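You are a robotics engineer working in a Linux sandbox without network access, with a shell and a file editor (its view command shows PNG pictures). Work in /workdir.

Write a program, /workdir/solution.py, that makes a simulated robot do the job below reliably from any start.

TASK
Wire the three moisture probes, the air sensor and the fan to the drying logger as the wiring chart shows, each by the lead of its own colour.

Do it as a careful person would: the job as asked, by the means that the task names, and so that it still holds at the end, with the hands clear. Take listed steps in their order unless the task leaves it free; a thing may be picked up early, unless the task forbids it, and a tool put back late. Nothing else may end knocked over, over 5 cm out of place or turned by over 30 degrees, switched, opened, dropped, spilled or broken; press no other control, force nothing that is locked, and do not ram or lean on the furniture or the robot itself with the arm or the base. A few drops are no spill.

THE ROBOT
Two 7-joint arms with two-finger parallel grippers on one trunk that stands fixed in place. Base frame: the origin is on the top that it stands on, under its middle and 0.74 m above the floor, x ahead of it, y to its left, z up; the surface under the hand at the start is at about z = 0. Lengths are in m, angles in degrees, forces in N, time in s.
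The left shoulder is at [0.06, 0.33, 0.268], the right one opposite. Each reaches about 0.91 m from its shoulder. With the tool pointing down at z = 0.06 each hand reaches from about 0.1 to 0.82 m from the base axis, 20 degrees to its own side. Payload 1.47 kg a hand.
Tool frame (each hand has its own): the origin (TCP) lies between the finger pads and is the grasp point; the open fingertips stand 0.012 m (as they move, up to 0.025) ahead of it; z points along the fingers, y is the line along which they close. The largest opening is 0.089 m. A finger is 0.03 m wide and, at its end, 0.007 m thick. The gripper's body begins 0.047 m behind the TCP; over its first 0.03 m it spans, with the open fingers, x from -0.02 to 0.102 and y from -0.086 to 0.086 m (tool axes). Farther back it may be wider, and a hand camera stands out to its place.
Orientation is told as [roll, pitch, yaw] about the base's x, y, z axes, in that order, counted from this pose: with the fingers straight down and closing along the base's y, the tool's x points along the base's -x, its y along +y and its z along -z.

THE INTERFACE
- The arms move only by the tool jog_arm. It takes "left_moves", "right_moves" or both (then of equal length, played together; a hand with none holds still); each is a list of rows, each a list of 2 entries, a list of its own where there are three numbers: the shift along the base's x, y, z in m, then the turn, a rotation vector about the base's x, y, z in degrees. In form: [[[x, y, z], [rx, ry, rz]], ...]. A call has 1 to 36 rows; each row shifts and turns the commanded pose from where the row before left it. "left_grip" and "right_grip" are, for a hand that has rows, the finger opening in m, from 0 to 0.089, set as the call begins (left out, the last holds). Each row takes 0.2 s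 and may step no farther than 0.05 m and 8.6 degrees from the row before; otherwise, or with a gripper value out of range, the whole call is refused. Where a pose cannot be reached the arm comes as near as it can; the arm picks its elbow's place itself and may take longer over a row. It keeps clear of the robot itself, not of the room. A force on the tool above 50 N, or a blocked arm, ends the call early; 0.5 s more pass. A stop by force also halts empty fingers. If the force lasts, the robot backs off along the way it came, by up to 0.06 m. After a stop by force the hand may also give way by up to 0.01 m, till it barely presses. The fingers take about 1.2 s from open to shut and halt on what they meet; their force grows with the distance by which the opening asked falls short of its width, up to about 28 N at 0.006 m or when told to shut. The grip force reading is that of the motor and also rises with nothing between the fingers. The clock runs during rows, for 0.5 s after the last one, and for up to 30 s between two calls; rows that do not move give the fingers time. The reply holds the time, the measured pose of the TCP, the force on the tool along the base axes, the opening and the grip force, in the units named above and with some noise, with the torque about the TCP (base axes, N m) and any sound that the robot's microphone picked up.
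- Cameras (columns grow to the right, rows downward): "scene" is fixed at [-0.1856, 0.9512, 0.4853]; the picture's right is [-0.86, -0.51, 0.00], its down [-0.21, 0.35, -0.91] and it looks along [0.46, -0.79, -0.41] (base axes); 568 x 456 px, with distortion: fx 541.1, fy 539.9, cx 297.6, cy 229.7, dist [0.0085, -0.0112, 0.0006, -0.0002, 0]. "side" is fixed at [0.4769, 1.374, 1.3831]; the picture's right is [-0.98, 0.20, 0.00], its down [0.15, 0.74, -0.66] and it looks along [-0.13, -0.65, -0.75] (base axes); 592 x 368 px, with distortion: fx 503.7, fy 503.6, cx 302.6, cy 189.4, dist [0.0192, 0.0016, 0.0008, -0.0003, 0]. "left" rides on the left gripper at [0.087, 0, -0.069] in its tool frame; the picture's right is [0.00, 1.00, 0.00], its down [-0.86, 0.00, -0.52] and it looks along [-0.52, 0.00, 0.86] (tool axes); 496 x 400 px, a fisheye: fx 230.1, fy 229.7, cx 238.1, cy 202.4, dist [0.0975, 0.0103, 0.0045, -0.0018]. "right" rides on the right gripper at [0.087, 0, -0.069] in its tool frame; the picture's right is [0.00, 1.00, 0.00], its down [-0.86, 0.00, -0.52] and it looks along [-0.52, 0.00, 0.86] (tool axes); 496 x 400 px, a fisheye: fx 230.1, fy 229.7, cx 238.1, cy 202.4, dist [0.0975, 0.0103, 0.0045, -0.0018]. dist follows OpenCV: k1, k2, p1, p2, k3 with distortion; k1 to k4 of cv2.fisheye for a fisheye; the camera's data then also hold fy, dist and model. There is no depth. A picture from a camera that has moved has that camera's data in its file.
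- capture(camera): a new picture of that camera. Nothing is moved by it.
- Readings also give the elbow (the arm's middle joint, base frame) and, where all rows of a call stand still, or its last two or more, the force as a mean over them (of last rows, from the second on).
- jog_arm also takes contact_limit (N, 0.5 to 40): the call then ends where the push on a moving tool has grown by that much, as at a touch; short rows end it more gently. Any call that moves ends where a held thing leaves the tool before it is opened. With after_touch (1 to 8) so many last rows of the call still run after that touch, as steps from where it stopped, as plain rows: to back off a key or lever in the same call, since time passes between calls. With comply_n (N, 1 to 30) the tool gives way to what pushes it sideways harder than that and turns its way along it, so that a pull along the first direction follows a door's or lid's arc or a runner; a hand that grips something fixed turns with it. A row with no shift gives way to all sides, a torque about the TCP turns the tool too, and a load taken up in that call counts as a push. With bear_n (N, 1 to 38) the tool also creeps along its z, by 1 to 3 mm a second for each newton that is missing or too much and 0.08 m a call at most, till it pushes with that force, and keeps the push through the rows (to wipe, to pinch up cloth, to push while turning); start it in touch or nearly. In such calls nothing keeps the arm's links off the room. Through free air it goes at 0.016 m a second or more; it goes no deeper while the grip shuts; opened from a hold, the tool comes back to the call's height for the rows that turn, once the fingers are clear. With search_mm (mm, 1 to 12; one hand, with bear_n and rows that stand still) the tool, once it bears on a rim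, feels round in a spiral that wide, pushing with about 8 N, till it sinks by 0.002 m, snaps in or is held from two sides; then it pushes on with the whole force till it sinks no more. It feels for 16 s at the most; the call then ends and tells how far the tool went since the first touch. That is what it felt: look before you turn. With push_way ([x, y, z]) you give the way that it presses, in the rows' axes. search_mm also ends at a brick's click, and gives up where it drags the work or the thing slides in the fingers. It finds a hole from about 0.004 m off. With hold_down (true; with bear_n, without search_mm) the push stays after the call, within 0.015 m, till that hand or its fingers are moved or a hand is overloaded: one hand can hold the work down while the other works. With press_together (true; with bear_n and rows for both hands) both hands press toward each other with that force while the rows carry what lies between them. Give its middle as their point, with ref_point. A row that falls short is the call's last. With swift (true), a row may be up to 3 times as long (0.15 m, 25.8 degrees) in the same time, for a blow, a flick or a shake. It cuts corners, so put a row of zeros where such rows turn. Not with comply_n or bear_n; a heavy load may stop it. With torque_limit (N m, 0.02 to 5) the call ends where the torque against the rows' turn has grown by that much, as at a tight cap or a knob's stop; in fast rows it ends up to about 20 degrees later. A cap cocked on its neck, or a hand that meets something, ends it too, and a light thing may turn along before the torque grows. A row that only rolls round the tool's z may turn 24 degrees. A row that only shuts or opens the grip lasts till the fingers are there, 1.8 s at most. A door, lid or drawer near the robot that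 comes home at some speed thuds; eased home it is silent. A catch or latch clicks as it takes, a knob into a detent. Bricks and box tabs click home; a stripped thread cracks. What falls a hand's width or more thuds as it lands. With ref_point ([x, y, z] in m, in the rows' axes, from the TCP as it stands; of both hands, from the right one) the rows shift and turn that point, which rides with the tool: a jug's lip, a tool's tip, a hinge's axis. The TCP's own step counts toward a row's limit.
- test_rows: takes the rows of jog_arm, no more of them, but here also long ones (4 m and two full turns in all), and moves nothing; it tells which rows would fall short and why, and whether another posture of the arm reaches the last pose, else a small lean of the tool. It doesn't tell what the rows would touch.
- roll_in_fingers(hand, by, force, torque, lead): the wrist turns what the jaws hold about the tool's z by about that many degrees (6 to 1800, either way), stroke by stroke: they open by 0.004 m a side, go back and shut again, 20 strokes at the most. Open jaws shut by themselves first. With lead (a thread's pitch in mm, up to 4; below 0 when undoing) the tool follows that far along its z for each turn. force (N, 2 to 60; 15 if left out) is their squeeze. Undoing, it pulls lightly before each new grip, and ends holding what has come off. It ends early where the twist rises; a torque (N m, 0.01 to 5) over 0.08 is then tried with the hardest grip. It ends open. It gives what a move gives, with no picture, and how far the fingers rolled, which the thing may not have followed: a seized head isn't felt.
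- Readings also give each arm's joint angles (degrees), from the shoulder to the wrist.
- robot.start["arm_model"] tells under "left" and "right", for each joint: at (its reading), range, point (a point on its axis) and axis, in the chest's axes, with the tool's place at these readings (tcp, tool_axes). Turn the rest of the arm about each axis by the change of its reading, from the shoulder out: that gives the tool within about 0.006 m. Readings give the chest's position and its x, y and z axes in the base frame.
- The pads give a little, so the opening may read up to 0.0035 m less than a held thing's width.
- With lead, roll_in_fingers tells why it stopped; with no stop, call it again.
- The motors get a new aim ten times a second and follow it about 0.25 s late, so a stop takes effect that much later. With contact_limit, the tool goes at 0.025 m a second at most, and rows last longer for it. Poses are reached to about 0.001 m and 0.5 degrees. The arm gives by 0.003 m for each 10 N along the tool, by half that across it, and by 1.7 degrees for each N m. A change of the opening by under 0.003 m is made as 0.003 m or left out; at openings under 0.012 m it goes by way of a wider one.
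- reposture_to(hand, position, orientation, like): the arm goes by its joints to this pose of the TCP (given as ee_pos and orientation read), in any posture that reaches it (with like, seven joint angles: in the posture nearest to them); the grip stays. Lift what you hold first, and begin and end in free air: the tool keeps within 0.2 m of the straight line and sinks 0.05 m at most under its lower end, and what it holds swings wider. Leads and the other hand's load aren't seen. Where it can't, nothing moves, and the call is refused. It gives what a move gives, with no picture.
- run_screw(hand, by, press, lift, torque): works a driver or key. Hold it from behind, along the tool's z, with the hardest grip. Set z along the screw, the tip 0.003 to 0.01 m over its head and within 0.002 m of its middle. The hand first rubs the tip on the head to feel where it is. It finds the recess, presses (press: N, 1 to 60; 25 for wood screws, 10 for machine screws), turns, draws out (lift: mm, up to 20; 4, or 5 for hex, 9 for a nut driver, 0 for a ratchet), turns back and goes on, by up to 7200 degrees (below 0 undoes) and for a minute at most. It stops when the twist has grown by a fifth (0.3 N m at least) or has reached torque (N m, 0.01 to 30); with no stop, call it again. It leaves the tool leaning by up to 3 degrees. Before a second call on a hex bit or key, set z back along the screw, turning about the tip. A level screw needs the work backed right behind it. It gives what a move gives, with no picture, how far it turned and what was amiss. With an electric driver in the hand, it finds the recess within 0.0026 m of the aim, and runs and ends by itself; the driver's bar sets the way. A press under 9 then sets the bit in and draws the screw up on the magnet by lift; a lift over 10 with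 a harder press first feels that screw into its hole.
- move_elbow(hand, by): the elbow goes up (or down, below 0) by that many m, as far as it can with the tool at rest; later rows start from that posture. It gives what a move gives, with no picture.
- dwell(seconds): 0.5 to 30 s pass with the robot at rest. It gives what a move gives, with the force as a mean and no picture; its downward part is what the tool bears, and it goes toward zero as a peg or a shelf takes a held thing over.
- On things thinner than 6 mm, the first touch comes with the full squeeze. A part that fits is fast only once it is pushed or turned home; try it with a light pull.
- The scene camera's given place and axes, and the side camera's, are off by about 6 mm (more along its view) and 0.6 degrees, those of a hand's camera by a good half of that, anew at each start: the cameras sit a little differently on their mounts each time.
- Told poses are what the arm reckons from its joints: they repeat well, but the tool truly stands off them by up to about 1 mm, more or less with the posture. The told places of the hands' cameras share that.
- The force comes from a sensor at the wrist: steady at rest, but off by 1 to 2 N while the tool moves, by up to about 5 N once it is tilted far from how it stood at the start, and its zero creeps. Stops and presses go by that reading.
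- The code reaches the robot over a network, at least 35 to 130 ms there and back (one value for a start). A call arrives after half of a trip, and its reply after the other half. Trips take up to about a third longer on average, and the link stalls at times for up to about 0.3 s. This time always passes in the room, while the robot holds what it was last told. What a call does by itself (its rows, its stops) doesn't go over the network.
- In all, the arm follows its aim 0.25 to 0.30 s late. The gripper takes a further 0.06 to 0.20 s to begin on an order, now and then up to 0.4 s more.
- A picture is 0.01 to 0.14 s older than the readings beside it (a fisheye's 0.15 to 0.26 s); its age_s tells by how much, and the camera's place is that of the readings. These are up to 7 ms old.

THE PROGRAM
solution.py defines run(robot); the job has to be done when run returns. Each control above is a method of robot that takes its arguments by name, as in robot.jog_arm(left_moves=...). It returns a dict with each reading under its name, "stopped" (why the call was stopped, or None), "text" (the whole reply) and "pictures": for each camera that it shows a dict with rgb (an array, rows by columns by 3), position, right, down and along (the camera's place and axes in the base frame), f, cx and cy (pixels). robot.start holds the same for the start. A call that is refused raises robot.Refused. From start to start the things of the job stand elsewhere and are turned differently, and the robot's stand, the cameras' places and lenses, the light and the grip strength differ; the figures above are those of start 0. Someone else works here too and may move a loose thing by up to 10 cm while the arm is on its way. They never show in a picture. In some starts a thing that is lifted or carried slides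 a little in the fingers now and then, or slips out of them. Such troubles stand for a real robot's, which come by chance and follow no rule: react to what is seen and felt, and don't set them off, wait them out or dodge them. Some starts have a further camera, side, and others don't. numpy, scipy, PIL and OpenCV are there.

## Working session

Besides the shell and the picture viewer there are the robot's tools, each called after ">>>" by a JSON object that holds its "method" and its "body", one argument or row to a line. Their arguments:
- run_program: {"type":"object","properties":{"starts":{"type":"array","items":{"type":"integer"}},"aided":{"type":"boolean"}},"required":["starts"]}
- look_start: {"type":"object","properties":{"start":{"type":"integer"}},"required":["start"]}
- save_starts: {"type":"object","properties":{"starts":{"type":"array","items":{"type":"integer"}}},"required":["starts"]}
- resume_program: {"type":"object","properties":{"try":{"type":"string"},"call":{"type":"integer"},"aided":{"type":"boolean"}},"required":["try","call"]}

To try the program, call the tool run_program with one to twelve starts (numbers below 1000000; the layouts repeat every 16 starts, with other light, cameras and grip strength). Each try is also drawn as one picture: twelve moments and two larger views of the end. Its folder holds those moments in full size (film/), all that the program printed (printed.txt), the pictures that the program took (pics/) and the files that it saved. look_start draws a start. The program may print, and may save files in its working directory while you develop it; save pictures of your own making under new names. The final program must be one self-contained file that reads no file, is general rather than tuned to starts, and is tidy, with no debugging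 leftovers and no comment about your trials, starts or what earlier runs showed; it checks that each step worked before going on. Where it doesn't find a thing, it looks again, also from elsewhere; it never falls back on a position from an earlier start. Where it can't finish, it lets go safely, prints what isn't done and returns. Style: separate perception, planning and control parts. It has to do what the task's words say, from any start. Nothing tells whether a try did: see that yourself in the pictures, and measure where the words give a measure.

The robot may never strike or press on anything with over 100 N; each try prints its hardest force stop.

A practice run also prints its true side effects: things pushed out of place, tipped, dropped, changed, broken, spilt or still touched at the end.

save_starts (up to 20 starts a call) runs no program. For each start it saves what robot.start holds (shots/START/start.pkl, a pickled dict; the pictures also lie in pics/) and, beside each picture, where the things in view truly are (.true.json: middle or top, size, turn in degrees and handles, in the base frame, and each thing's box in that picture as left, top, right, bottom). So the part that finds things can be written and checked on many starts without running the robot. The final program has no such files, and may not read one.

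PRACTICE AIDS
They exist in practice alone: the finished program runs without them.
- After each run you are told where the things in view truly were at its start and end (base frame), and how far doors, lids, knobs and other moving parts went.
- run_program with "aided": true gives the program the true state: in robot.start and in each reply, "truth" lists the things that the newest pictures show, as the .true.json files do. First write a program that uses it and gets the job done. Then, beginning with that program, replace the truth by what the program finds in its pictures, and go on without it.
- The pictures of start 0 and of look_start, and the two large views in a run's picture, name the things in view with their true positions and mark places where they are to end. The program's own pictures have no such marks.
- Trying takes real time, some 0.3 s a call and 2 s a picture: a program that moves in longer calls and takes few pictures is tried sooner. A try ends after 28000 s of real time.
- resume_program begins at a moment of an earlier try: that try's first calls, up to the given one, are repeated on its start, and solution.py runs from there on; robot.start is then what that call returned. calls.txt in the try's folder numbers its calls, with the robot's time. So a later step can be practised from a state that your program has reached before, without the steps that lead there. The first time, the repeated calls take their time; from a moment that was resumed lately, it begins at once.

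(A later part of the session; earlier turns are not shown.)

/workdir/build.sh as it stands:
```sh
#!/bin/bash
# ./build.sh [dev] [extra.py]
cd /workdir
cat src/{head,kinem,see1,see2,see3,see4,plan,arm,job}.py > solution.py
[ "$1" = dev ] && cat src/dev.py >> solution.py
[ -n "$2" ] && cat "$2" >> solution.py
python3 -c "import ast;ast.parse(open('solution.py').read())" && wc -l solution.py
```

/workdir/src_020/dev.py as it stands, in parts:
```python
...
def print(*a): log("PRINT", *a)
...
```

```bash
cd /workdir && grep -E "^(AIM|ENTERED|PUSHED|POKED|STATE|Trace)" runs/032_start148/log.txt | cut -c1-150 | head -60; grep -n "heard\|force" runs/032_start148/log.txt | cut -c1-330; ls runs/029_start148; grep -n "MOVE\|PUSHED\|PROT red\|PRINT\|SURVEY" runs/029_start148/log.txt | cut -c1-130
```

```text
AIM [ 342.1 -320.    67.8] [ -0. -22.  -0.] POSE [ 342.7 -320.4   67.7] [ -0.1 -21.8  -0.4] F [0.  0.4 0.9] T [-0.03  0.08 -0.06] 0.0141
AIM [ 357.1 -320.    67.8] [ -0. -22.  -0.] POSE [ 357.4 -319.7   68.2] [ -0.1 -21.8  -0.4] F [0.2 0.3 1. ] T [-0.02  0.08 -0.05] 0.0141
AIM [ 365.9 -320.    67.8] [ -0. -22.  -0.] POSE [ 366.5 -320.1   68. ] [ -0.1 -21.8  -0.3] F [0.3 0.5 0.7] T [-0.05  0.09 -0.06] 0.0141
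AIM [ 365.9 -320.    67.8] [ -0. -22.  -0.] POSE [ 366.3 -320.1   67.9] [ -0.1 -21.8  -0.4] F [0.3 0.5 0.8] T [-0.04  0.09 -0.06] 0.0141
POKED black False (15.0, 0.0038) 4.2 [ 0.2  0.1 -0.3]
ENTERED black 4.2
AIM [ 365.9 -320.    67.8] [ -0. -22.  -0.] POSE [ 366.3 -320.1   67.9] [ -0.1 -21.8  -0.4] F [0.3 0.5 0.8] T [-0.04  0.1  -0.06] 0.0141
AIM [ 367.8 -320.1   67.6] [  0.  -22.1   0.2] POSE [ 368.6 -320.1   67.8] [ -0.1 -21.8   0.1] F [0.2 0.6 1.1] T [-0.05  0.1  -0.06] 0.0141
AIM [ 369.8 -320.    67.6] [  0.1 -22.1   0.1] POSE [ 369.8 -319.8   68.2] [ -0.2 -22.2   0.1] F [-1.4  0.2  0.5] T [-0.03  0.18 -0.06] 0.0141
AIM [ 371.9 -320.    67.5] [  0.2 -22.    0. ] POSE [ 370.7 -320.    67.8] [  0.3 -21.7  -0.1] F [-4.   0.2  2.2] T [-0.05  0.15 -0.07] 0.0141
AIM [ 373.8 -320.    67.9] [  0.  -22.1   0.1] POSE [ 371.1 -319.6   67.6] [ -0.1 -21.5   0. ] F [-5.8  0.2  1.9] T [-0.06  0.21 -0.07] 0.0141
AIM [ 375.7 -320.1   68. ] [  0.1 -22.3   0. ] POSE [ 372.1 -320.    67.8] [ -0.2 -21.6   0.1] F [-7.2  0.3  1.6] T [-0.07  0.29 -0.08] 0.0141
AIM [ 377.7 -320.1   68.2] [  0.2 -22.4  -0. ] POSE [ 373.  -319.8   67.8] [ -0.1 -21.7  -0.1] F [-9.7 -0.7  1.8] T [-0.07  0.29 -0.09] 0.0141
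AIM [ 379.6 -320.5   68.4] [  0.2 -22.6  -0. ] POSE [ 373.4 -319.8   67.8] [  0.  -21.6  -0.1] F [-12.6  -0.2   3.3] T [-0.07  0.3  -0.08] 0.0141
AIM [ 379.6 -320.7   69.1] [  0.2 -22.8   0. ] POSE [ 373.5 -319.9   67.9] [  0.2 -21.5  -0.2] F [-11.4   0.3   0.5] T [-0.05  0.39 -0.06] 0.0141
AIM [ 381.5 -320.7   68.8] [  0.1 -23.    0.1] POSE [ 373.4 -320.1   67.7] [  0.1 -21.6  -0.1] F [-13.6   0.4   1.3] T [-0.03  0.39 -0.06] 0.0141
AIM [ 383.4 -320.7   68.8] [  0.1 -23.2   0.1] POSE [ 374.1 -320.2   67.5] [  0.1 -21.7  -0. ] F [-16.9   0.8   3.1] T [-0.08  0.43 -0.06] 0.0141
PUSHED black False (24.0, 0.012) 12.0 [-17.1   0.5   2. ]
AIM [ 374.1 -320.2   67.5] [  0.1 -21.7  -0. ] POSE [ 374.1 -320.1   67.7] [ -0.1 -21.5  -0.1] F [-3.   2.1  2. ] T [0.   0.13 0.01] 0.0141
AIM [ 374.1 -320.2   67.5] [  0.1 -21.7  -0. ] POSE [ 374.8 -320.9   67.9] [ -0.1 -21.5  -0.1] F [-0.4  0.8  1.5] T [-0.04  0.1  -0.06] 0.026
AIM [ 332.1 -320.    60.8] [  0. -22.  -0.] POSE [ 332.5 -320.8   61.3] [ -0.4 -22.2  -0.1] F [0.3 0.4 1.3] T [-0.02  0.11 -0.05] 0.026
AIM [ 332.1 -320.    60.8] [  0. -22.  -0.] POSE [ 332.5 -320.7   61.4] [ -0.3 -22.2  -0.1] F [0.3 0.4 1.3] T [-0.02  0.1  -0.05] 0.0099
AIM [ 342.1 -320.5   61.5] [ -0.3 -22.1  -0.1] POSE [ 342.1 -320.5   61.5] [ -0.3 -22.1  -0.1] F [-0.8  0.6  0.8] T [-0.05  0.13 -0.06] 0.0099
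AIM [ 342.1 -320.5   61.5] [ -0.3 -22.1  -0.1] POSE [ 342.1 -320.5   61.6] [ -0.3 -22.1  -0.1] F [-0.8  0.6  0.8] T [-0.05  0.14 -0.05] 0.0099
AIM [ 344.1 -320.5   61.4] [ -0.1 -22.1  -0.1] POSE [ 342.4 -320.6   61.3] [ -0.3 -22.    0. ] F [-2.5  1.1  1.1] T [-0.05  0.16 -0.03] 0.0099
AIM [ 346.1 -320.3   61.3] [  0.  -22.   -0.1] POSE [ 342.8 -320.1   60.3] [ -0.2 -21.7   0.1] F [-5.4  1.2  1.2] T [-0.04  0.26 -0.01] 0.0099
AIM [ 348.1 -320.1   62.1] [  0.1 -22.1  -0.2] POSE [ 343.  -319.7   60.6] [ -0.2 -21.4   0.1] F [-7.8  1.6  0.5] T [-0.08  0.26  0.  ] 0.0103
AIM [ 350.  -319.6   62. ] [  0.2 -22.4  -0.2] POSE [ 343.2 -318.9   60.2] [  0.1 -21.5  -0.2] F [-11.3   1.    0.7] T [-0.02  0.27  0.  ] 0.0103
AIM [ 351.9 -319.5   62.3] [  0.2 -22.7  -0.1] POSE [ 343.4 -318.8   59.8] [  0.1 -21.5   0.1] F [-14.    1.4   0.4] T [0.   0.36 0.02] 0.0103
AIM [ 353.9 -319.1   63.1] [  0.1 -23.   -0.1] POSE [ 343.7 -318.4   60.2] [  0.1 -21.3   0. ] F [-16.7   0.5   0.4] T [-0.02  0.36 -0.03] 0.0103
AIM [ 355.8 -319.1   63.3] [  0.1 -23.4  -0.1] POSE [ 343.9 -318.7   59.1] [  0.2 -21.7  -0.1] F [-18.9   1.4  -0.1] T [0.   0.38 0.06] 0.0103
AIM [ 355.7 -318.8   64.5] [ -0.  -23.6   0.1] POSE [ 343.9 -317.9   59.9] [  0.  -22.    0.2] F [-18.2   0.9  -0.4] T [-0.01  0.44 -0.02] 0.0103
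AIM [ 355.7 -318.6   65.1] [ -0.  -23.7   0.1] POSE [ 346.8 -318.6   62.8] [ -0.1 -22.5   0. ] F [-15.9  -0.3   0.7] T [-0.04  0.35  0.01] 0.0108
AIM [ 346.7 -320.1   62.4] [  0.1 -22.3   0.2] POSE [ 346.7 -320.1   62.4] [  0.1 -22.3   0.2] F [-17.3  -0.3   2.1] T [-0.04  0.11 -0.06] 0.0073
PUSHED black True (42.0, -0.012499999999999997) -15.4 [-17.6  -0.7   0.8]
AIM [ 344.7 -320.1   62.4] [  0.1 -22.3   0.2] POSE [ 346.3 -320.    62.6] [  0.  -22.6   0.2] F [ 2.2 -0.4  1.3] T [-0.04  0.06 -0.07] 0.0073
STATE home
AIM [ 346.3 -320.    62.6] [  0.  -22.6   0.2] POSE [ 346.3 -320.    62.6] [  0.  -22.6   0.1] F [0.7 0.  1.4] T [-0.03  0.05 -0.06] 0.0073
AIM [ 346.3 -320.    62.6] [  0.  -22.6   0.2] POSE [ 347.1 -319.3   62.4] [  0.  -22.6   0.1] F [-0.1  0.4  1.3] T [-0.06  0.07 -0.07] 0.0264
AIM [ 346.3 -320.   120. ] [  0.  -22.6   0.2] POSE [ 346.6 -319.4  120.7] [  0.  -22.7   0.1] F [0.3 0.5 1.5] T [-0.05  0.13 -0.07] 0.0264
AIM [ 346.3 -320.   220. ] [  0.  -22.6   0.2] POSE [ 346.1 -319.1  219.7] [  0.  -22.9   0.2] F [-0.1  0.4  1.7] T [-0.03  0.1  -0.06] 0.0889
42:    jog r 1704.3 [0.3421, -0.3205, 0.0615] [-0.3, -22.1, -0.1] F [-0.8, 0.6, 0.8] w 0.0099 [-24, -10, 16, 158, -152, -11, -34] {'contact_limit': 4.0} stopped in row 10 (right hand): the force on the tool changed by as much as was asked; the commanded pose now  
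62:    jog r 1719.0 [0.3468, -0.3186, 0.0628] [-0.1, -22.5, 0.0] F [-15.86, -0.32, 0.68] w 0.0108 [-23, -9, 16, 157, -152, -11, -34]   ['heard: snap']
bench.pkl
calls.txt
film
film.png
log.txt
map01.png
map02.png
map03.png
map04.png
map05.png
map06.png
map07.png
map08.png
map09.png
map10.png
map11.png
map12.png
map13.png
map14.png
map15.png
pics
printed.txt
solution.py
28:PRINT A view is left out: reposture_to was refused: it found no way there; nothing moved.
133:SURVEY 1 211.8 eeeeeeeeee {'red': [([0.317, -0.056], -8, 0.87, 0), ([0.324, 0.067], -6, 0.86, 0)], 'blue': [([0.367, 0.448], -
134:MOVE 211.8 stow white right lean 0.0 at [0.2713 0.1051 0.026 ] to None hang [ 0.3591 -0.41    0.68  ]
199:SURVEY 2 387.1 eeeeeeeeee {'red': [([0.317, -0.056], -8, 0.87, 0), ([0.324, 0.067], -6, 0.86, 0)], 'blue': [([0.367, 0.448], -
200:MOVE 387.1 plug in yellow right lean 0.0 at [ 0.3102 -0.1745  0.026 ] to ('logger', array([0.3994, 0.    , 0.045 ])) hang [ 0.
268:PUSHED yellow True (24.0, 0.0325) 31.4 [-23.3   0.2   0.4]
299:SURVEY 3 589.1 eeeeeheeee {'red': [([0.317, -0.056], -8, 0.86, 0), ([0.324, 0.067], -6, 0.86, 0)], 'blue': [([0.367, 0.448], -
300:MOVE 589.1 plug in yellow left lean 0.0 at [ 0.2438 -0.1552  0.026 ] to ('yellow', array([0.3991, 0.1899, 0.0452]))  [0.3301 0
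349:PUSHED yellow True (24.0, 0.0325) 32.2 [-16.9  -0.9   2.1]
381:SURVEY 4 735.8 eeheeheeee {'red': [([0.325, 0.066], -6, 0.88, 0), ([0.318, -0.056], -8, 0.88, 0)], 'blue': [([0.368, 0.448], -
382:MOVE 735.8 plug in blue left lean 0.0 at [0.3236 0.3293 0.026 ] to ('logger', array([0.3993, 0.0881, 0.045 ])) hang [0.3394 0.
452:PUSHED blue True (24.0, 0.0325) 32.6 [-24.5   1.9   2.5]
485:SURVEY 5 937.8 eehheheeee {'red': [([0.318, -0.056], -8, 0.88, 0), ([0.324, 0.066], -6, 0.86, 0)], 'blue': [([0.28, 0.23], 6, 
486:MOVE 937.8 plug in blue left lean 0.0 at [0.2759 0.2292 0.026 ] to ('blue', array([0.3993, 0.2848, 0.045 ]))  [0.3303 0.2848 0
534:PUSHED blue True (24.0, 0.0325) 31.5 [-16.6   0.5   2.4]
572:SURVEY 6 1076.1 ehhheheeee {'red': [([0.318, -0.056], -8, 0.88, 0), ([0.324, 0.067], -6, 0.86, 0)], 'white': [([0.317, -0.503]
573:MOVE 1076.1 plug in red right lean 0.0 at [ 0.3138 -0.0554  0.026 ] to ('logger', array([0.3994, 0.0441, 0.045 ])) hang [ 0.31
632:PUSHED red True (24.0, 0.0325) 31.5 [-21.7  -0.3   1.2]
665:PROT red logger 27.9
667:SURVEY 7 1263.2 ehhhhheeee {'red': [([0.263, -0.151], 32, 0.87, 0)], 'white': [([0.317, -0.502], 10, 0.93, 0), ([0.297, -0.415
668:MOVE 1263.2 plug in red left lean 0.0 at [ 0.2593 -0.153   0.026 ] to ('red', array([0.3994, 0.3798, 0.0448]))  [0.3304 0.3798
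747:PUSHED red True (24.0, 0.0325) 30.8 [-23.3  -0.4   4.1]
780:PROT red red 27.9
784:PROT red logger 27.9
786:SURVEY 8 1462.1 hhhhhheeee {'white': [([0.317, -0.503], 8, 0.94, 0), ([0.297, -0.415], -28, 0.89, 0)], 'black': [([0.343, -0.0
787:MOVE 1462.1 plug in black right lean 0.0 at [ 0.3112 -0.1039  0.026 ] to ('logger', array([ 0.3994, -0.0881,  0.0449])) hang [
837:PUSHED black True (24.0, 0.012) 11.1 [-24.5   0.2   2.1]
867:PROT red red 27.9
871:PROT red logger 27.9
874:SURVEY 9 1631.3 hhhhhhehee {'white': [([0.317, -0.502], 10, 0.94, 0), ([0.297, -0.415], -28, 0.93, 0)], 'black': [([0.295, -0.
875:MOVE 1631.3 plug in black right lean 22.0 at [ 0.2824 -0.2218  0.0298] to ('black', array([ 0.3988, -0.32  ,  0.0452]))  [ 0.3
919:PUSHED black False (24.0, 0.012) 13.3 [-21.9  -0.6  -1.3]
929:PUSHED black False (42.0, -0.012499999999999997) -12.4 [-0.7 -0.5  0.4]
962:PROT red red 27.9
966:PROT red logger 27.9
969:SURVEY 10 1782.5 hhhhhhehee {'white': [([0.317, -0.502], 10, 0.93, 0), ([0.297, -0.415], -28, 0.91, 0)], 'black': [([0.389, -0
970:MOVE 1782.5 unplug black right lean 0.0 at [ 0.3804 -0.0881  0.0636] to ('logger', array([ 0.3994, -0.0881,  0.0449]))  [ 0.26
1016:PROT red red 27.9
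1020:PROT red logger 27.9
1022:SURVEY 11 1867.0 hhhhhheeee {'white': [([0.318, -0.503], 8, 0.93, 0), ([0.297, -0.415], -26, 0.9, 0)], 'black': [([0.273, -0.
1023:MOVE 1867.0 plug in black left lean 0.0 at [ 0.2693 -0.0699  0.026 ] to ('logger', array([ 0.3994, -0.0881,  0.0449])) hang [
1079:PUSHED black True (24.0, 0.012) 10.7 [-24.    0.6   0.6]
1109:PROT red red 27.9
1113:PROT red logger 27.9
1116:SURVEY 12 2044.7 hhhhhhehee {'white': [([0.317, -0.503], 8, 0.92, 0), ([0.297, -0.415], -26, 0.9, 0)], 'black': [([0.21, 0.02
1117:MOVE 2044.7 plug in black right lean 22.0 at [0.2006 0.0367 0.0298] to ('black', array([ 0.3988, -0.32  ,  0.0452]))  [ 0.342
1167:PUSHED black True (24.0, 0.012) 11.3 [-23.2   0.6   1.3]
1201:PROT red red 27.9
1205:PROT red logger 27.9
1209:SURVEY 13 2203.6 hhhhhheheh {'white': [([0.297, -0.415], -28, 0.93, 0), ([0.317, -0.502], 10, 0.9, 0)]}
1210:MOVE 2203.6 plug in white right lean 0.0 at [ 0.2931 -0.4135  0.026 ] to ('logger', array([ 0.3995, -0.044 ,  0.0449])) hang 
1268:PUSHED white True (24.0, 0.0325) 33.1 [-18.7  -1.1   2.6]
1298:PROT red red 27.9
1302:PROT red logger 27.9
1307:SURVEY 14 2394.2 hhhhhhhheh {'white': [([0.281, -0.255], -10, 0.85, 0)]}
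1308:MOVE 2394.2 plug in white right lean 14.0 at [ 0.2712 -0.2537  0.0289] to ('white', array([ 0.3992, -0.2001,  0.0451]))  [ 0.
1357:PUSHED white True (24.0, 0.0325) 32.8 [-22.2  -0.2   1.5]
1391:PROT red red 27.9
1395:PROT red logger 27.9
1401:SURVEY 15 2533.6 hhhhhhhhhh {}
1406:PRINT All five leads are plugged in as the chart shows.
```

```bash
cd /workdir && sed -n 60,68p runs/032_start148/log.txt | cut -c1-400; cat runs/032_start148/printed.txt | head; tail -12 runs/032_start148/calls.txt; sed -n 612,636p runs/029_start148/log.txt | cut -c1-200; grep -n "def protrusion" -A42 src/see*.py | cut -d- -f3- | cut -c1-170; ls runs/029_start148/film
```

```text
    jog r 1717.0 [0.3439, -0.3179, 0.0599] [0.0, -22.0, 0.2] F [-18.24, 0.9, -0.38] w 0.0103 [-22, -9, 14, 157, -152, -10, -34]   
AIM [ 355.7 -318.8   64.5] [ -0.  -23.6   0.1] POSE [ 343.9 -317.9   59.9] [  0.  -22.    0.2] F [-18.2   0.9  -0.4] T [-0.01  0.44 -0.02] 0.0103
    jog r 1719.0 [0.3468, -0.3186, 0.0628] [-0.1, -22.5, 0.0] F [-15.86, -0.32, 0.68] w 0.0108 [-23, -9, 16, 157, -152, -11, -34]   ['heard: snap']
AIM [ 355.7 -318.6   65.1] [ -0.  -23.7   0.1] POSE [ 346.8 -318.6   62.8] [ -0.1 -22.5   0. ] F [-15.9  -0.3   0.7] T [-0.04  0.35  0.01] 0.0108
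    jog r 1721.0 [0.3467, -0.3201, 0.0624] [0.1, -22.3, 0.2] F [-17.34, -0.31, 2.11] w 0.0073 [-21, -9, 13, 157, -152, -11, -35]  stopped in row 4 (right hand): the held thing left the tool; the commanded pose is now the measured one 
AIM [ 346.7 -320.1   62.4] [  0.1 -22.3   0.2] POSE [ 346.7 -320.1   62.4] [  0.1 -22.3   0.2] F [-17.3  -0.3   2.1] T [-0.04  0.11 -0.06] 0.0073
PUSHED black True (42.0, -0.012499999999999997) -15.4 [-17.6  -0.7   0.8]
    jog r 1721.9 [0.3463, -0.32, 0.0626] [0.0, -22.6, 0.2] F [2.2, -0.4, 1.3] w 0.0073 [-20, -9, 12, 157, -151, -10, -35]   
AIM [ 344.7 -320.1   62.4] [  0.1 -22.3   0.2] POSE [ 346.3 -320.    62.6] [  0.  -22.6   0.2] F [ 2.2 -0.4  1.3] T [-0.04  0.06 -0.07] 0.0073
832 1711.2 s jog_arm
833 1712.6 s jog_arm
834 1714.0 s jog_arm
835 1715.5 s jog_arm
836 1717.0 s jog_arm
837 1719.0 s jog_arm
838 1721.0 s jog_arm
839 1721.9 s jog_arm
840 1722.9 s jog_arm
841 1724.7 s jog_arm
842 1725.7 s jog_arm
843 1727.5 s jog_arm
    jog r 1194.7 [0.3701, 0.0436, 0.0636] [0.2, 0.0, 0.2] F [-8.46, -0.51, 1.49] w 0.0141 [56, 17, -6, 125, 3, 38, -132]   
    jog r 1196.1 [0.3706, 0.0436, 0.0636] [0.1, 0.3, 0.3] F [-10.13, 0.25, 0.73] w 0.0141 [59, 18, -9, 124, 5, 38, -134]   
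    jog r 1197.5 [0.3712, 0.0438, 0.0636] [-0.3, 0.3, -0.1] F [-12.41, 0.69, 1.61] w 0.0141 [59, 18, -9, 124, 4, 39, -133]   
    jog r 1199.1 [0.3717, 0.0437, 0.0636] [0.0, 0.3, -0.1] F [-14.54, 0.54, 2.1] w 0.0141 [59, 18, -9, 124, 5, 39, -133]   
    jog r 1200.5 [0.3719, 0.0438, 0.0637] [0.0, 0.3, -0.1] F [-14.61, 0.58, 2.12] w 0.0141 [59, 18, -9, 124, 5, 39, -133]   
    jog r 1202.0 [0.3719, 0.0437, 0.0636] [-0.2, 0.2, 0.1] F [-13.96, 1.35, 0.12] w 0.0141 [59, 18, -9, 124, 4, 39, -133]   
    jog r 1203.4 [0.3744, 0.0438, 0.0633] [0.3, -0.1, 0.1] F [-13.41, 0.65, 0.06] w 0.0141 [58, 18, -9, 124, 4, 38, -133]   
    jog r 1204.8 [0.3758, 0.0438, 0.0636] [-0.2, 0.1, 0.1] F [-13.78, 0.43, 0.77] w 0.0141 [58, 18, -9, 123, 4, 39, -133]   
    jog r 1206.2 [0.3784, 0.044, 0.0635] [-0.3, 0.1, 0.0] F [-13.77, -0.57, 0.69] w 0.0141 [58, 18, -9, 123, 4, 39, -133]   
    jog r 1207.7 [0.3799, 0.0437, 0.0636] [0.2, 0.1, 0.2] F [-13.57, 1.02, 0.45] w 0.0141 [58, 18, -8, 123, 5, 39, -134]   
    jog r 1209.1 [0.3818, 0.0436, 0.0634] [0.1, 0.2, 0.0] F [-14.23, -0.69, 0.8] w 0.0141 [58, 19, -9, 123, 5, 39, -134]   ['heard: snap']
    jog r 1210.5 [0.3818, 0.0436, 0.0635] [0.1, 0.3, 0.1] F [-18.55, -0.77, 2.25] w 0.0141 [57, 19, -8, 123, 5, 39, -134]   
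    jog r 1211.9 [0.3818, 0.0437, 0.0635] [0.0, 0.2, -0.1] F [-17.9, -0.53, 1.87] w 0.0141 [58, 19, -8, 123, 5, 39, -134]   
    jog r 1213.3 [0.3819, 0.0436, 0.0636] [-0.1, 0.4, 0.1] F [-16.2, 2.79, -1.24] w 0.0141 [58, 19, -8, 122, 5, 39, -134]   
    jog r 1214.8 [0.3818, 0.0437, 0.0635] [-0.2, 0.3, -0.1] F [-17.74, -0.31, 1.92] w 0.0141 [58, 19, -8, 122, 4, 39, -134]   
    jog r 1216.2 [0.3819, 0.0435, 0.0636] [0.2, 0.3, 0.0] F [-17.41, 0.34, 0.25] w 0.0141 [57, 19, -8, 123, 5, 39, -134]   
    jog r 1217.6 [0.3819, 0.0436, 0.0636] [0.2, 0.3, 0.0] F [-20.47, -0.49, 2.99] w 0.0141 [57, 19, -8, 123, 5, 39, -134]   
    jog r 1219.0 [0.3819, 0.0437, 0.0636] [-0.1, 0.4, 0.0] F [-19.73, -0.02, 0.93] w 0.0141 [57, 19, -8, 122, 5, 39, -134]   
    jog r 1220.5 [0.3819, 0.0437, 0.0636] [-0.2, 0.4, 0.1] F [-19.48, 0.31, 0.87] w 0.0141 [57, 19, -8, 122, 4, 39, -134]   
    jog r 1221.9 [0.3819, 0.0437, 0.0636] [-0.3, 0.4, 0.0] F [-21.54, 0.13, 1.69] w 0.0141 [57, 19, -8, 122, 4, 40, -134]   
PUSHED red True (24.0, 0.0325) 31.5 [-21.7  -0.3   1.2]
    jog r 1222.9 [0.3819, 0.0437, 0.0636] [-0.2, 0.4, 0.0] F [1.7, 2.0, -0.3] w 0.0141 [57, 19, -8, 122, 4, 39, -134]   
    jog r 1224.7 [0.3806, 0.0444, 0.0637] [-0.4, 0.8, 0.1] F [0.6, 0.5, 0.6] w 0.026 [57, 19, -8, 122, 5, 40, -134] {'right_grip': 0.026}  
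    jog r 1225.8 [0.3793, 0.0448, 0.0635] [-0.4, 0.8, 0.1] F [0.2, 0.4, 1.0] w 0.026 [57, 19, -8, 122, 4, 40, -134]   
    jog r 1227.2 [0.3794, 0.0447, 0.0634] [-0.4, 0.8, 0.0] F [0.13, 0.37, 0.98] w 0.026 [57, 19, -8, 122, 4, 40, -134] {'right_grip': 0.026}  
src/see4.py:3:def protrusion(shares, row, socket):
    """How far the body of the socket's plug stands out from the face, or None where none is in it."""
    behind = np.arange(0.075, 0.008, -0.001)
    edges = shares.at(grid(socket.mouth, -row.ahead, row.left, behind, (-0.0045, 0.0045)))[..., COLOURS.index(socket.lead)]
    body = ndimage.binary_opening(ndimage.binary_closing(edges.min(axis=0) > 0.45, np.ones(7)), np.ones(9))
    if not body.any():
        return None
    sight = socket.mouth - BODY_LENGTH * row.ahead - shares.view.place
    return behind[body.argmax()] - 0.8 * BODY_RADIUS * abs(sight @ row.ahead / sight[2])


def seating(shares, row, socket):
    out = protrusion(shares, row, socket)
    return "empty" if out is None else "partly" if out > BODY_LENGTH + 0.009 else "home"


def nearest_picture(pictures, point):
    return min(pictures, key=lambda shares: np.linalg.norm(shares.view.place - point))


# ----------------------------------------------------------------------------
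# Perception: the model of the bench
# ----------------------------------------------------------------------------
DEVICE_SIZES = {"red": (0.052, 0.09), "blue": (0.052, 0.09), "yellow": (0.060, 0.09), "logger": (0.042, 0.09),
                "white": (0.032, 0.15), "black": (0.048, 0.18)}  # room taken to each side of a socket, height
COLUMN_RADIUS = 0.07
CELL = 0.002


class Bench:
    """What stands on the table: the devices, the plugs in their sockets and the arms' columns."""

    def __init__(self, row, sockets, columns):
        self.row, self.sockets, self.columns = row, sockets, columns
        self.logger = [socket for socket in sockets if socket.device == "logger"]
        self.middle = np.mean([self.left_of(socket.mouth) for socket in self.logger])

    def left_of(self, point):
        return self.row.local(point)[1]

    def ends(self, colour):
        return [socket for socket in self.sockets if socket.lead == colour]

00_0s.png
01_59s.png
02_136s.png
03_212s.png
04_348s.png
05_547s.png
06_851s.png
07_1048s.png
08_1301s.png
09_1602s.png
10_2187s.png
11_2542s.png
```

```bash
cd /workdir && grep -c stopped runs/032_start148/log.txt; grep stopped runs/032_start148/log.txt | cut -c150-330; grep -v "jog_arm$\|reposture_to$\|capture$" runs/032_start148/calls.txt | head; python3 -c "
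from PIL import Image
im=Image.open('runs/029_start148/film.png'); print(im.size)
w,h=im.size
im.crop((0,int(h*0.5),w,h)).save('tmp/f148.png')"; diff <(head -807 runs/029_start148/calls.txt) <(head -807 runs/032_start148/calls.txt) | head -8
```

```text
2
 stopped in row 10 (right hand): the force on the tool changed by as much as was asked; the commanded pose now  
ight hand): the held thing left the tool; the commanded pose is now the measured one 
(1280, 1000)
27,91c27,91
< 27 43.6 s jog_arm
< 28 50.7 s reposture_to
< 29 51.8 s reposture_to
< 30 53.0 s jog_arm
< 31 54.2 s jog_arm
< 32 59.1 s reposture_to
< 33 60.4 s reposture_to
```

View /workdir/tmp/f148.png

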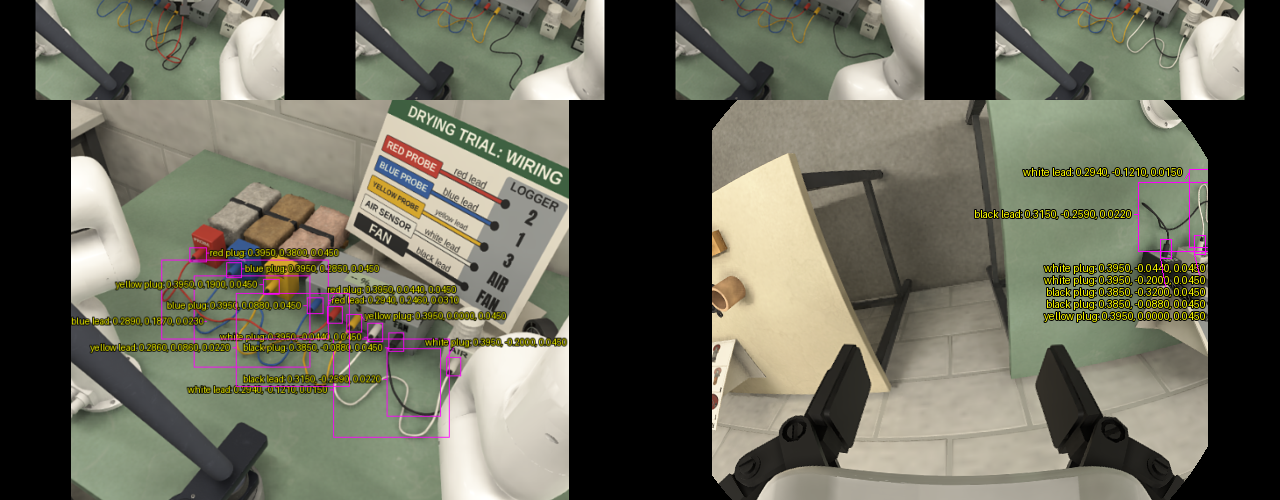

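```bash
cd /workdir && cp -r src src_021 && ./build.sh && grep -n "open(\|pickle\|imwrite\|truth\|log(\|TODO\|debug\|trial\|start [0-9]\|np.load\|np.save" solution.py; grep -n "print(" solution.py; grep -n "#" solution.py | grep -v "^[0-9]*:# ---" | cut -c1-190; python3 -m pyflakes solution.py 2>&1 | head; awk 'length>150' solution.py | wc -l; md5sum solution.py
```

```text
1599 solution.py
437:    return np.corrcoef(*flat)[0, 1] - 0.5 * abs(math.log(a.shape[1] / b.shape[1]))
509:        logs = np.log(cv2.GaussianBlur(view.rgb, (0, 0), 0.6) + 6.0)
1400:                    print(f"A view is left out: {setback}.")
1565:            print(f"Trying again: {setback}.")
1593:        print(f"Giving up: {setback}.")
1597:        print(f"The hands are not parked: {setback}.")
1599:    print(f"Not wired: the {', '.join(undone)} lead(s)." if undone else "All five leads are plugged in as the chart shows.")
19:# Geometry and kinematics
111:        self.poles = [(self.shoulder * [1, 1, 0], self.shoulder + 0.03 * UP), (other * [1, 1, 0], other),  # the columns
112:                      (other, other + [0.05, 0.09 * np.sign(other[1]), 0.29]),  # the parked arm
113:                      (np.array([-0.1, 0.0, 0.0]), np.array([-0.2, 0.0, 0.9])), (np.zeros(3), 0.25 * UP)]  # the mast, the trunk
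201:# Perception: cameras
203:FINGERTIP_ROW = 24  # pixels below the picture's centre at which the fingers begin
272:# Perception: the devices and their sockets
378:    state: str = "empty"  # "empty", "partly" or "home"
418:# Perception: the wiring chart
493:# Perception: the leads on the table
497:TINTS = {"red": (1.0, 0.03), "yellow": (0.36, -0.81), "blue": (-0.21, 0.58)}  # log red/green, blue/green over the table's
544:    centre: np.ndarray  # of its body
545:    yaw: float  # the way its pin points
635:# Perception: the model of the bench
638:                "white": (0.032, 0.15), "black": (0.048, 0.18)}  # room taken to each side of a socket, height
736:# Planning: the hand's shape and its paths
739:FINGER_GAP = 0.004  # from the fingers' front edge to the front of the plug's body
743:COLUMN_LANE = 0.27  # base x at which a hand passes the columns and has room to turn
744:STAND_OFF = 0.02  # of a pin's tip from its socket
745:LEAD_REACH = 0.33  # how far apart a lead's plugs may be without drawing on it
746:LOOP_FREE = 0.13  # how far apart they must be for the cable not to curl under one of them
827:# Planning: what to do next
832:    kind: str  # "plug in", "press" (home), "unplug", "shift" (a plug), "stow" (a whole lead) or "tow" (by the cable)
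836:    path: list  # corners from above the grasp to where the hand's work begins
1044:# Control: the arms
1220:        if not all(self.jog(pose.shifted(0.008 * UP), limit=3.0) for _ in range(3)):  # a cable gives way to a second push
1242:# Control: a plug into its socket
1244:POKES = [(0, 0), (0, 2), (0, -2), (0, 4), (2, 1), (-2, 1), (2, -1), (-2, -1), (0, -4), (0, 6)]  # mm left, up
1245:ROCKING = (-4.0, -4.0, 12.0, 4.0, -8.0)  # degrees nose down, each from the last
1247:ENTRY_PUSH, GRIP_PUSH, FIRM_PUSH = 15.0, 24.0, 42.0  # N: to enter, with the fingers on the body, and from behind it
1304:        floor = arm.pose.p[2] - 0.0005 if self.pin < SHORT_PIN else -np.inf  # the arm sinks under load, which cocks a short pin
1363:# The job
1366:SURVEY_SHIFTS = ((0.0, 0.0), (0.04, 0.1), (-0.07, -0.1))  # ahead, left: other places to look from
1376:    # Looking
1469:    # Handling
1552:            with suppress(Setback):  # the arm is cornered, and a lead that is free at both ends can ride through a change of posture
python3.13: No module named pyflakes
0
00ad2fd07d76d68a95f47e6a23ad5f15  solution.py
```

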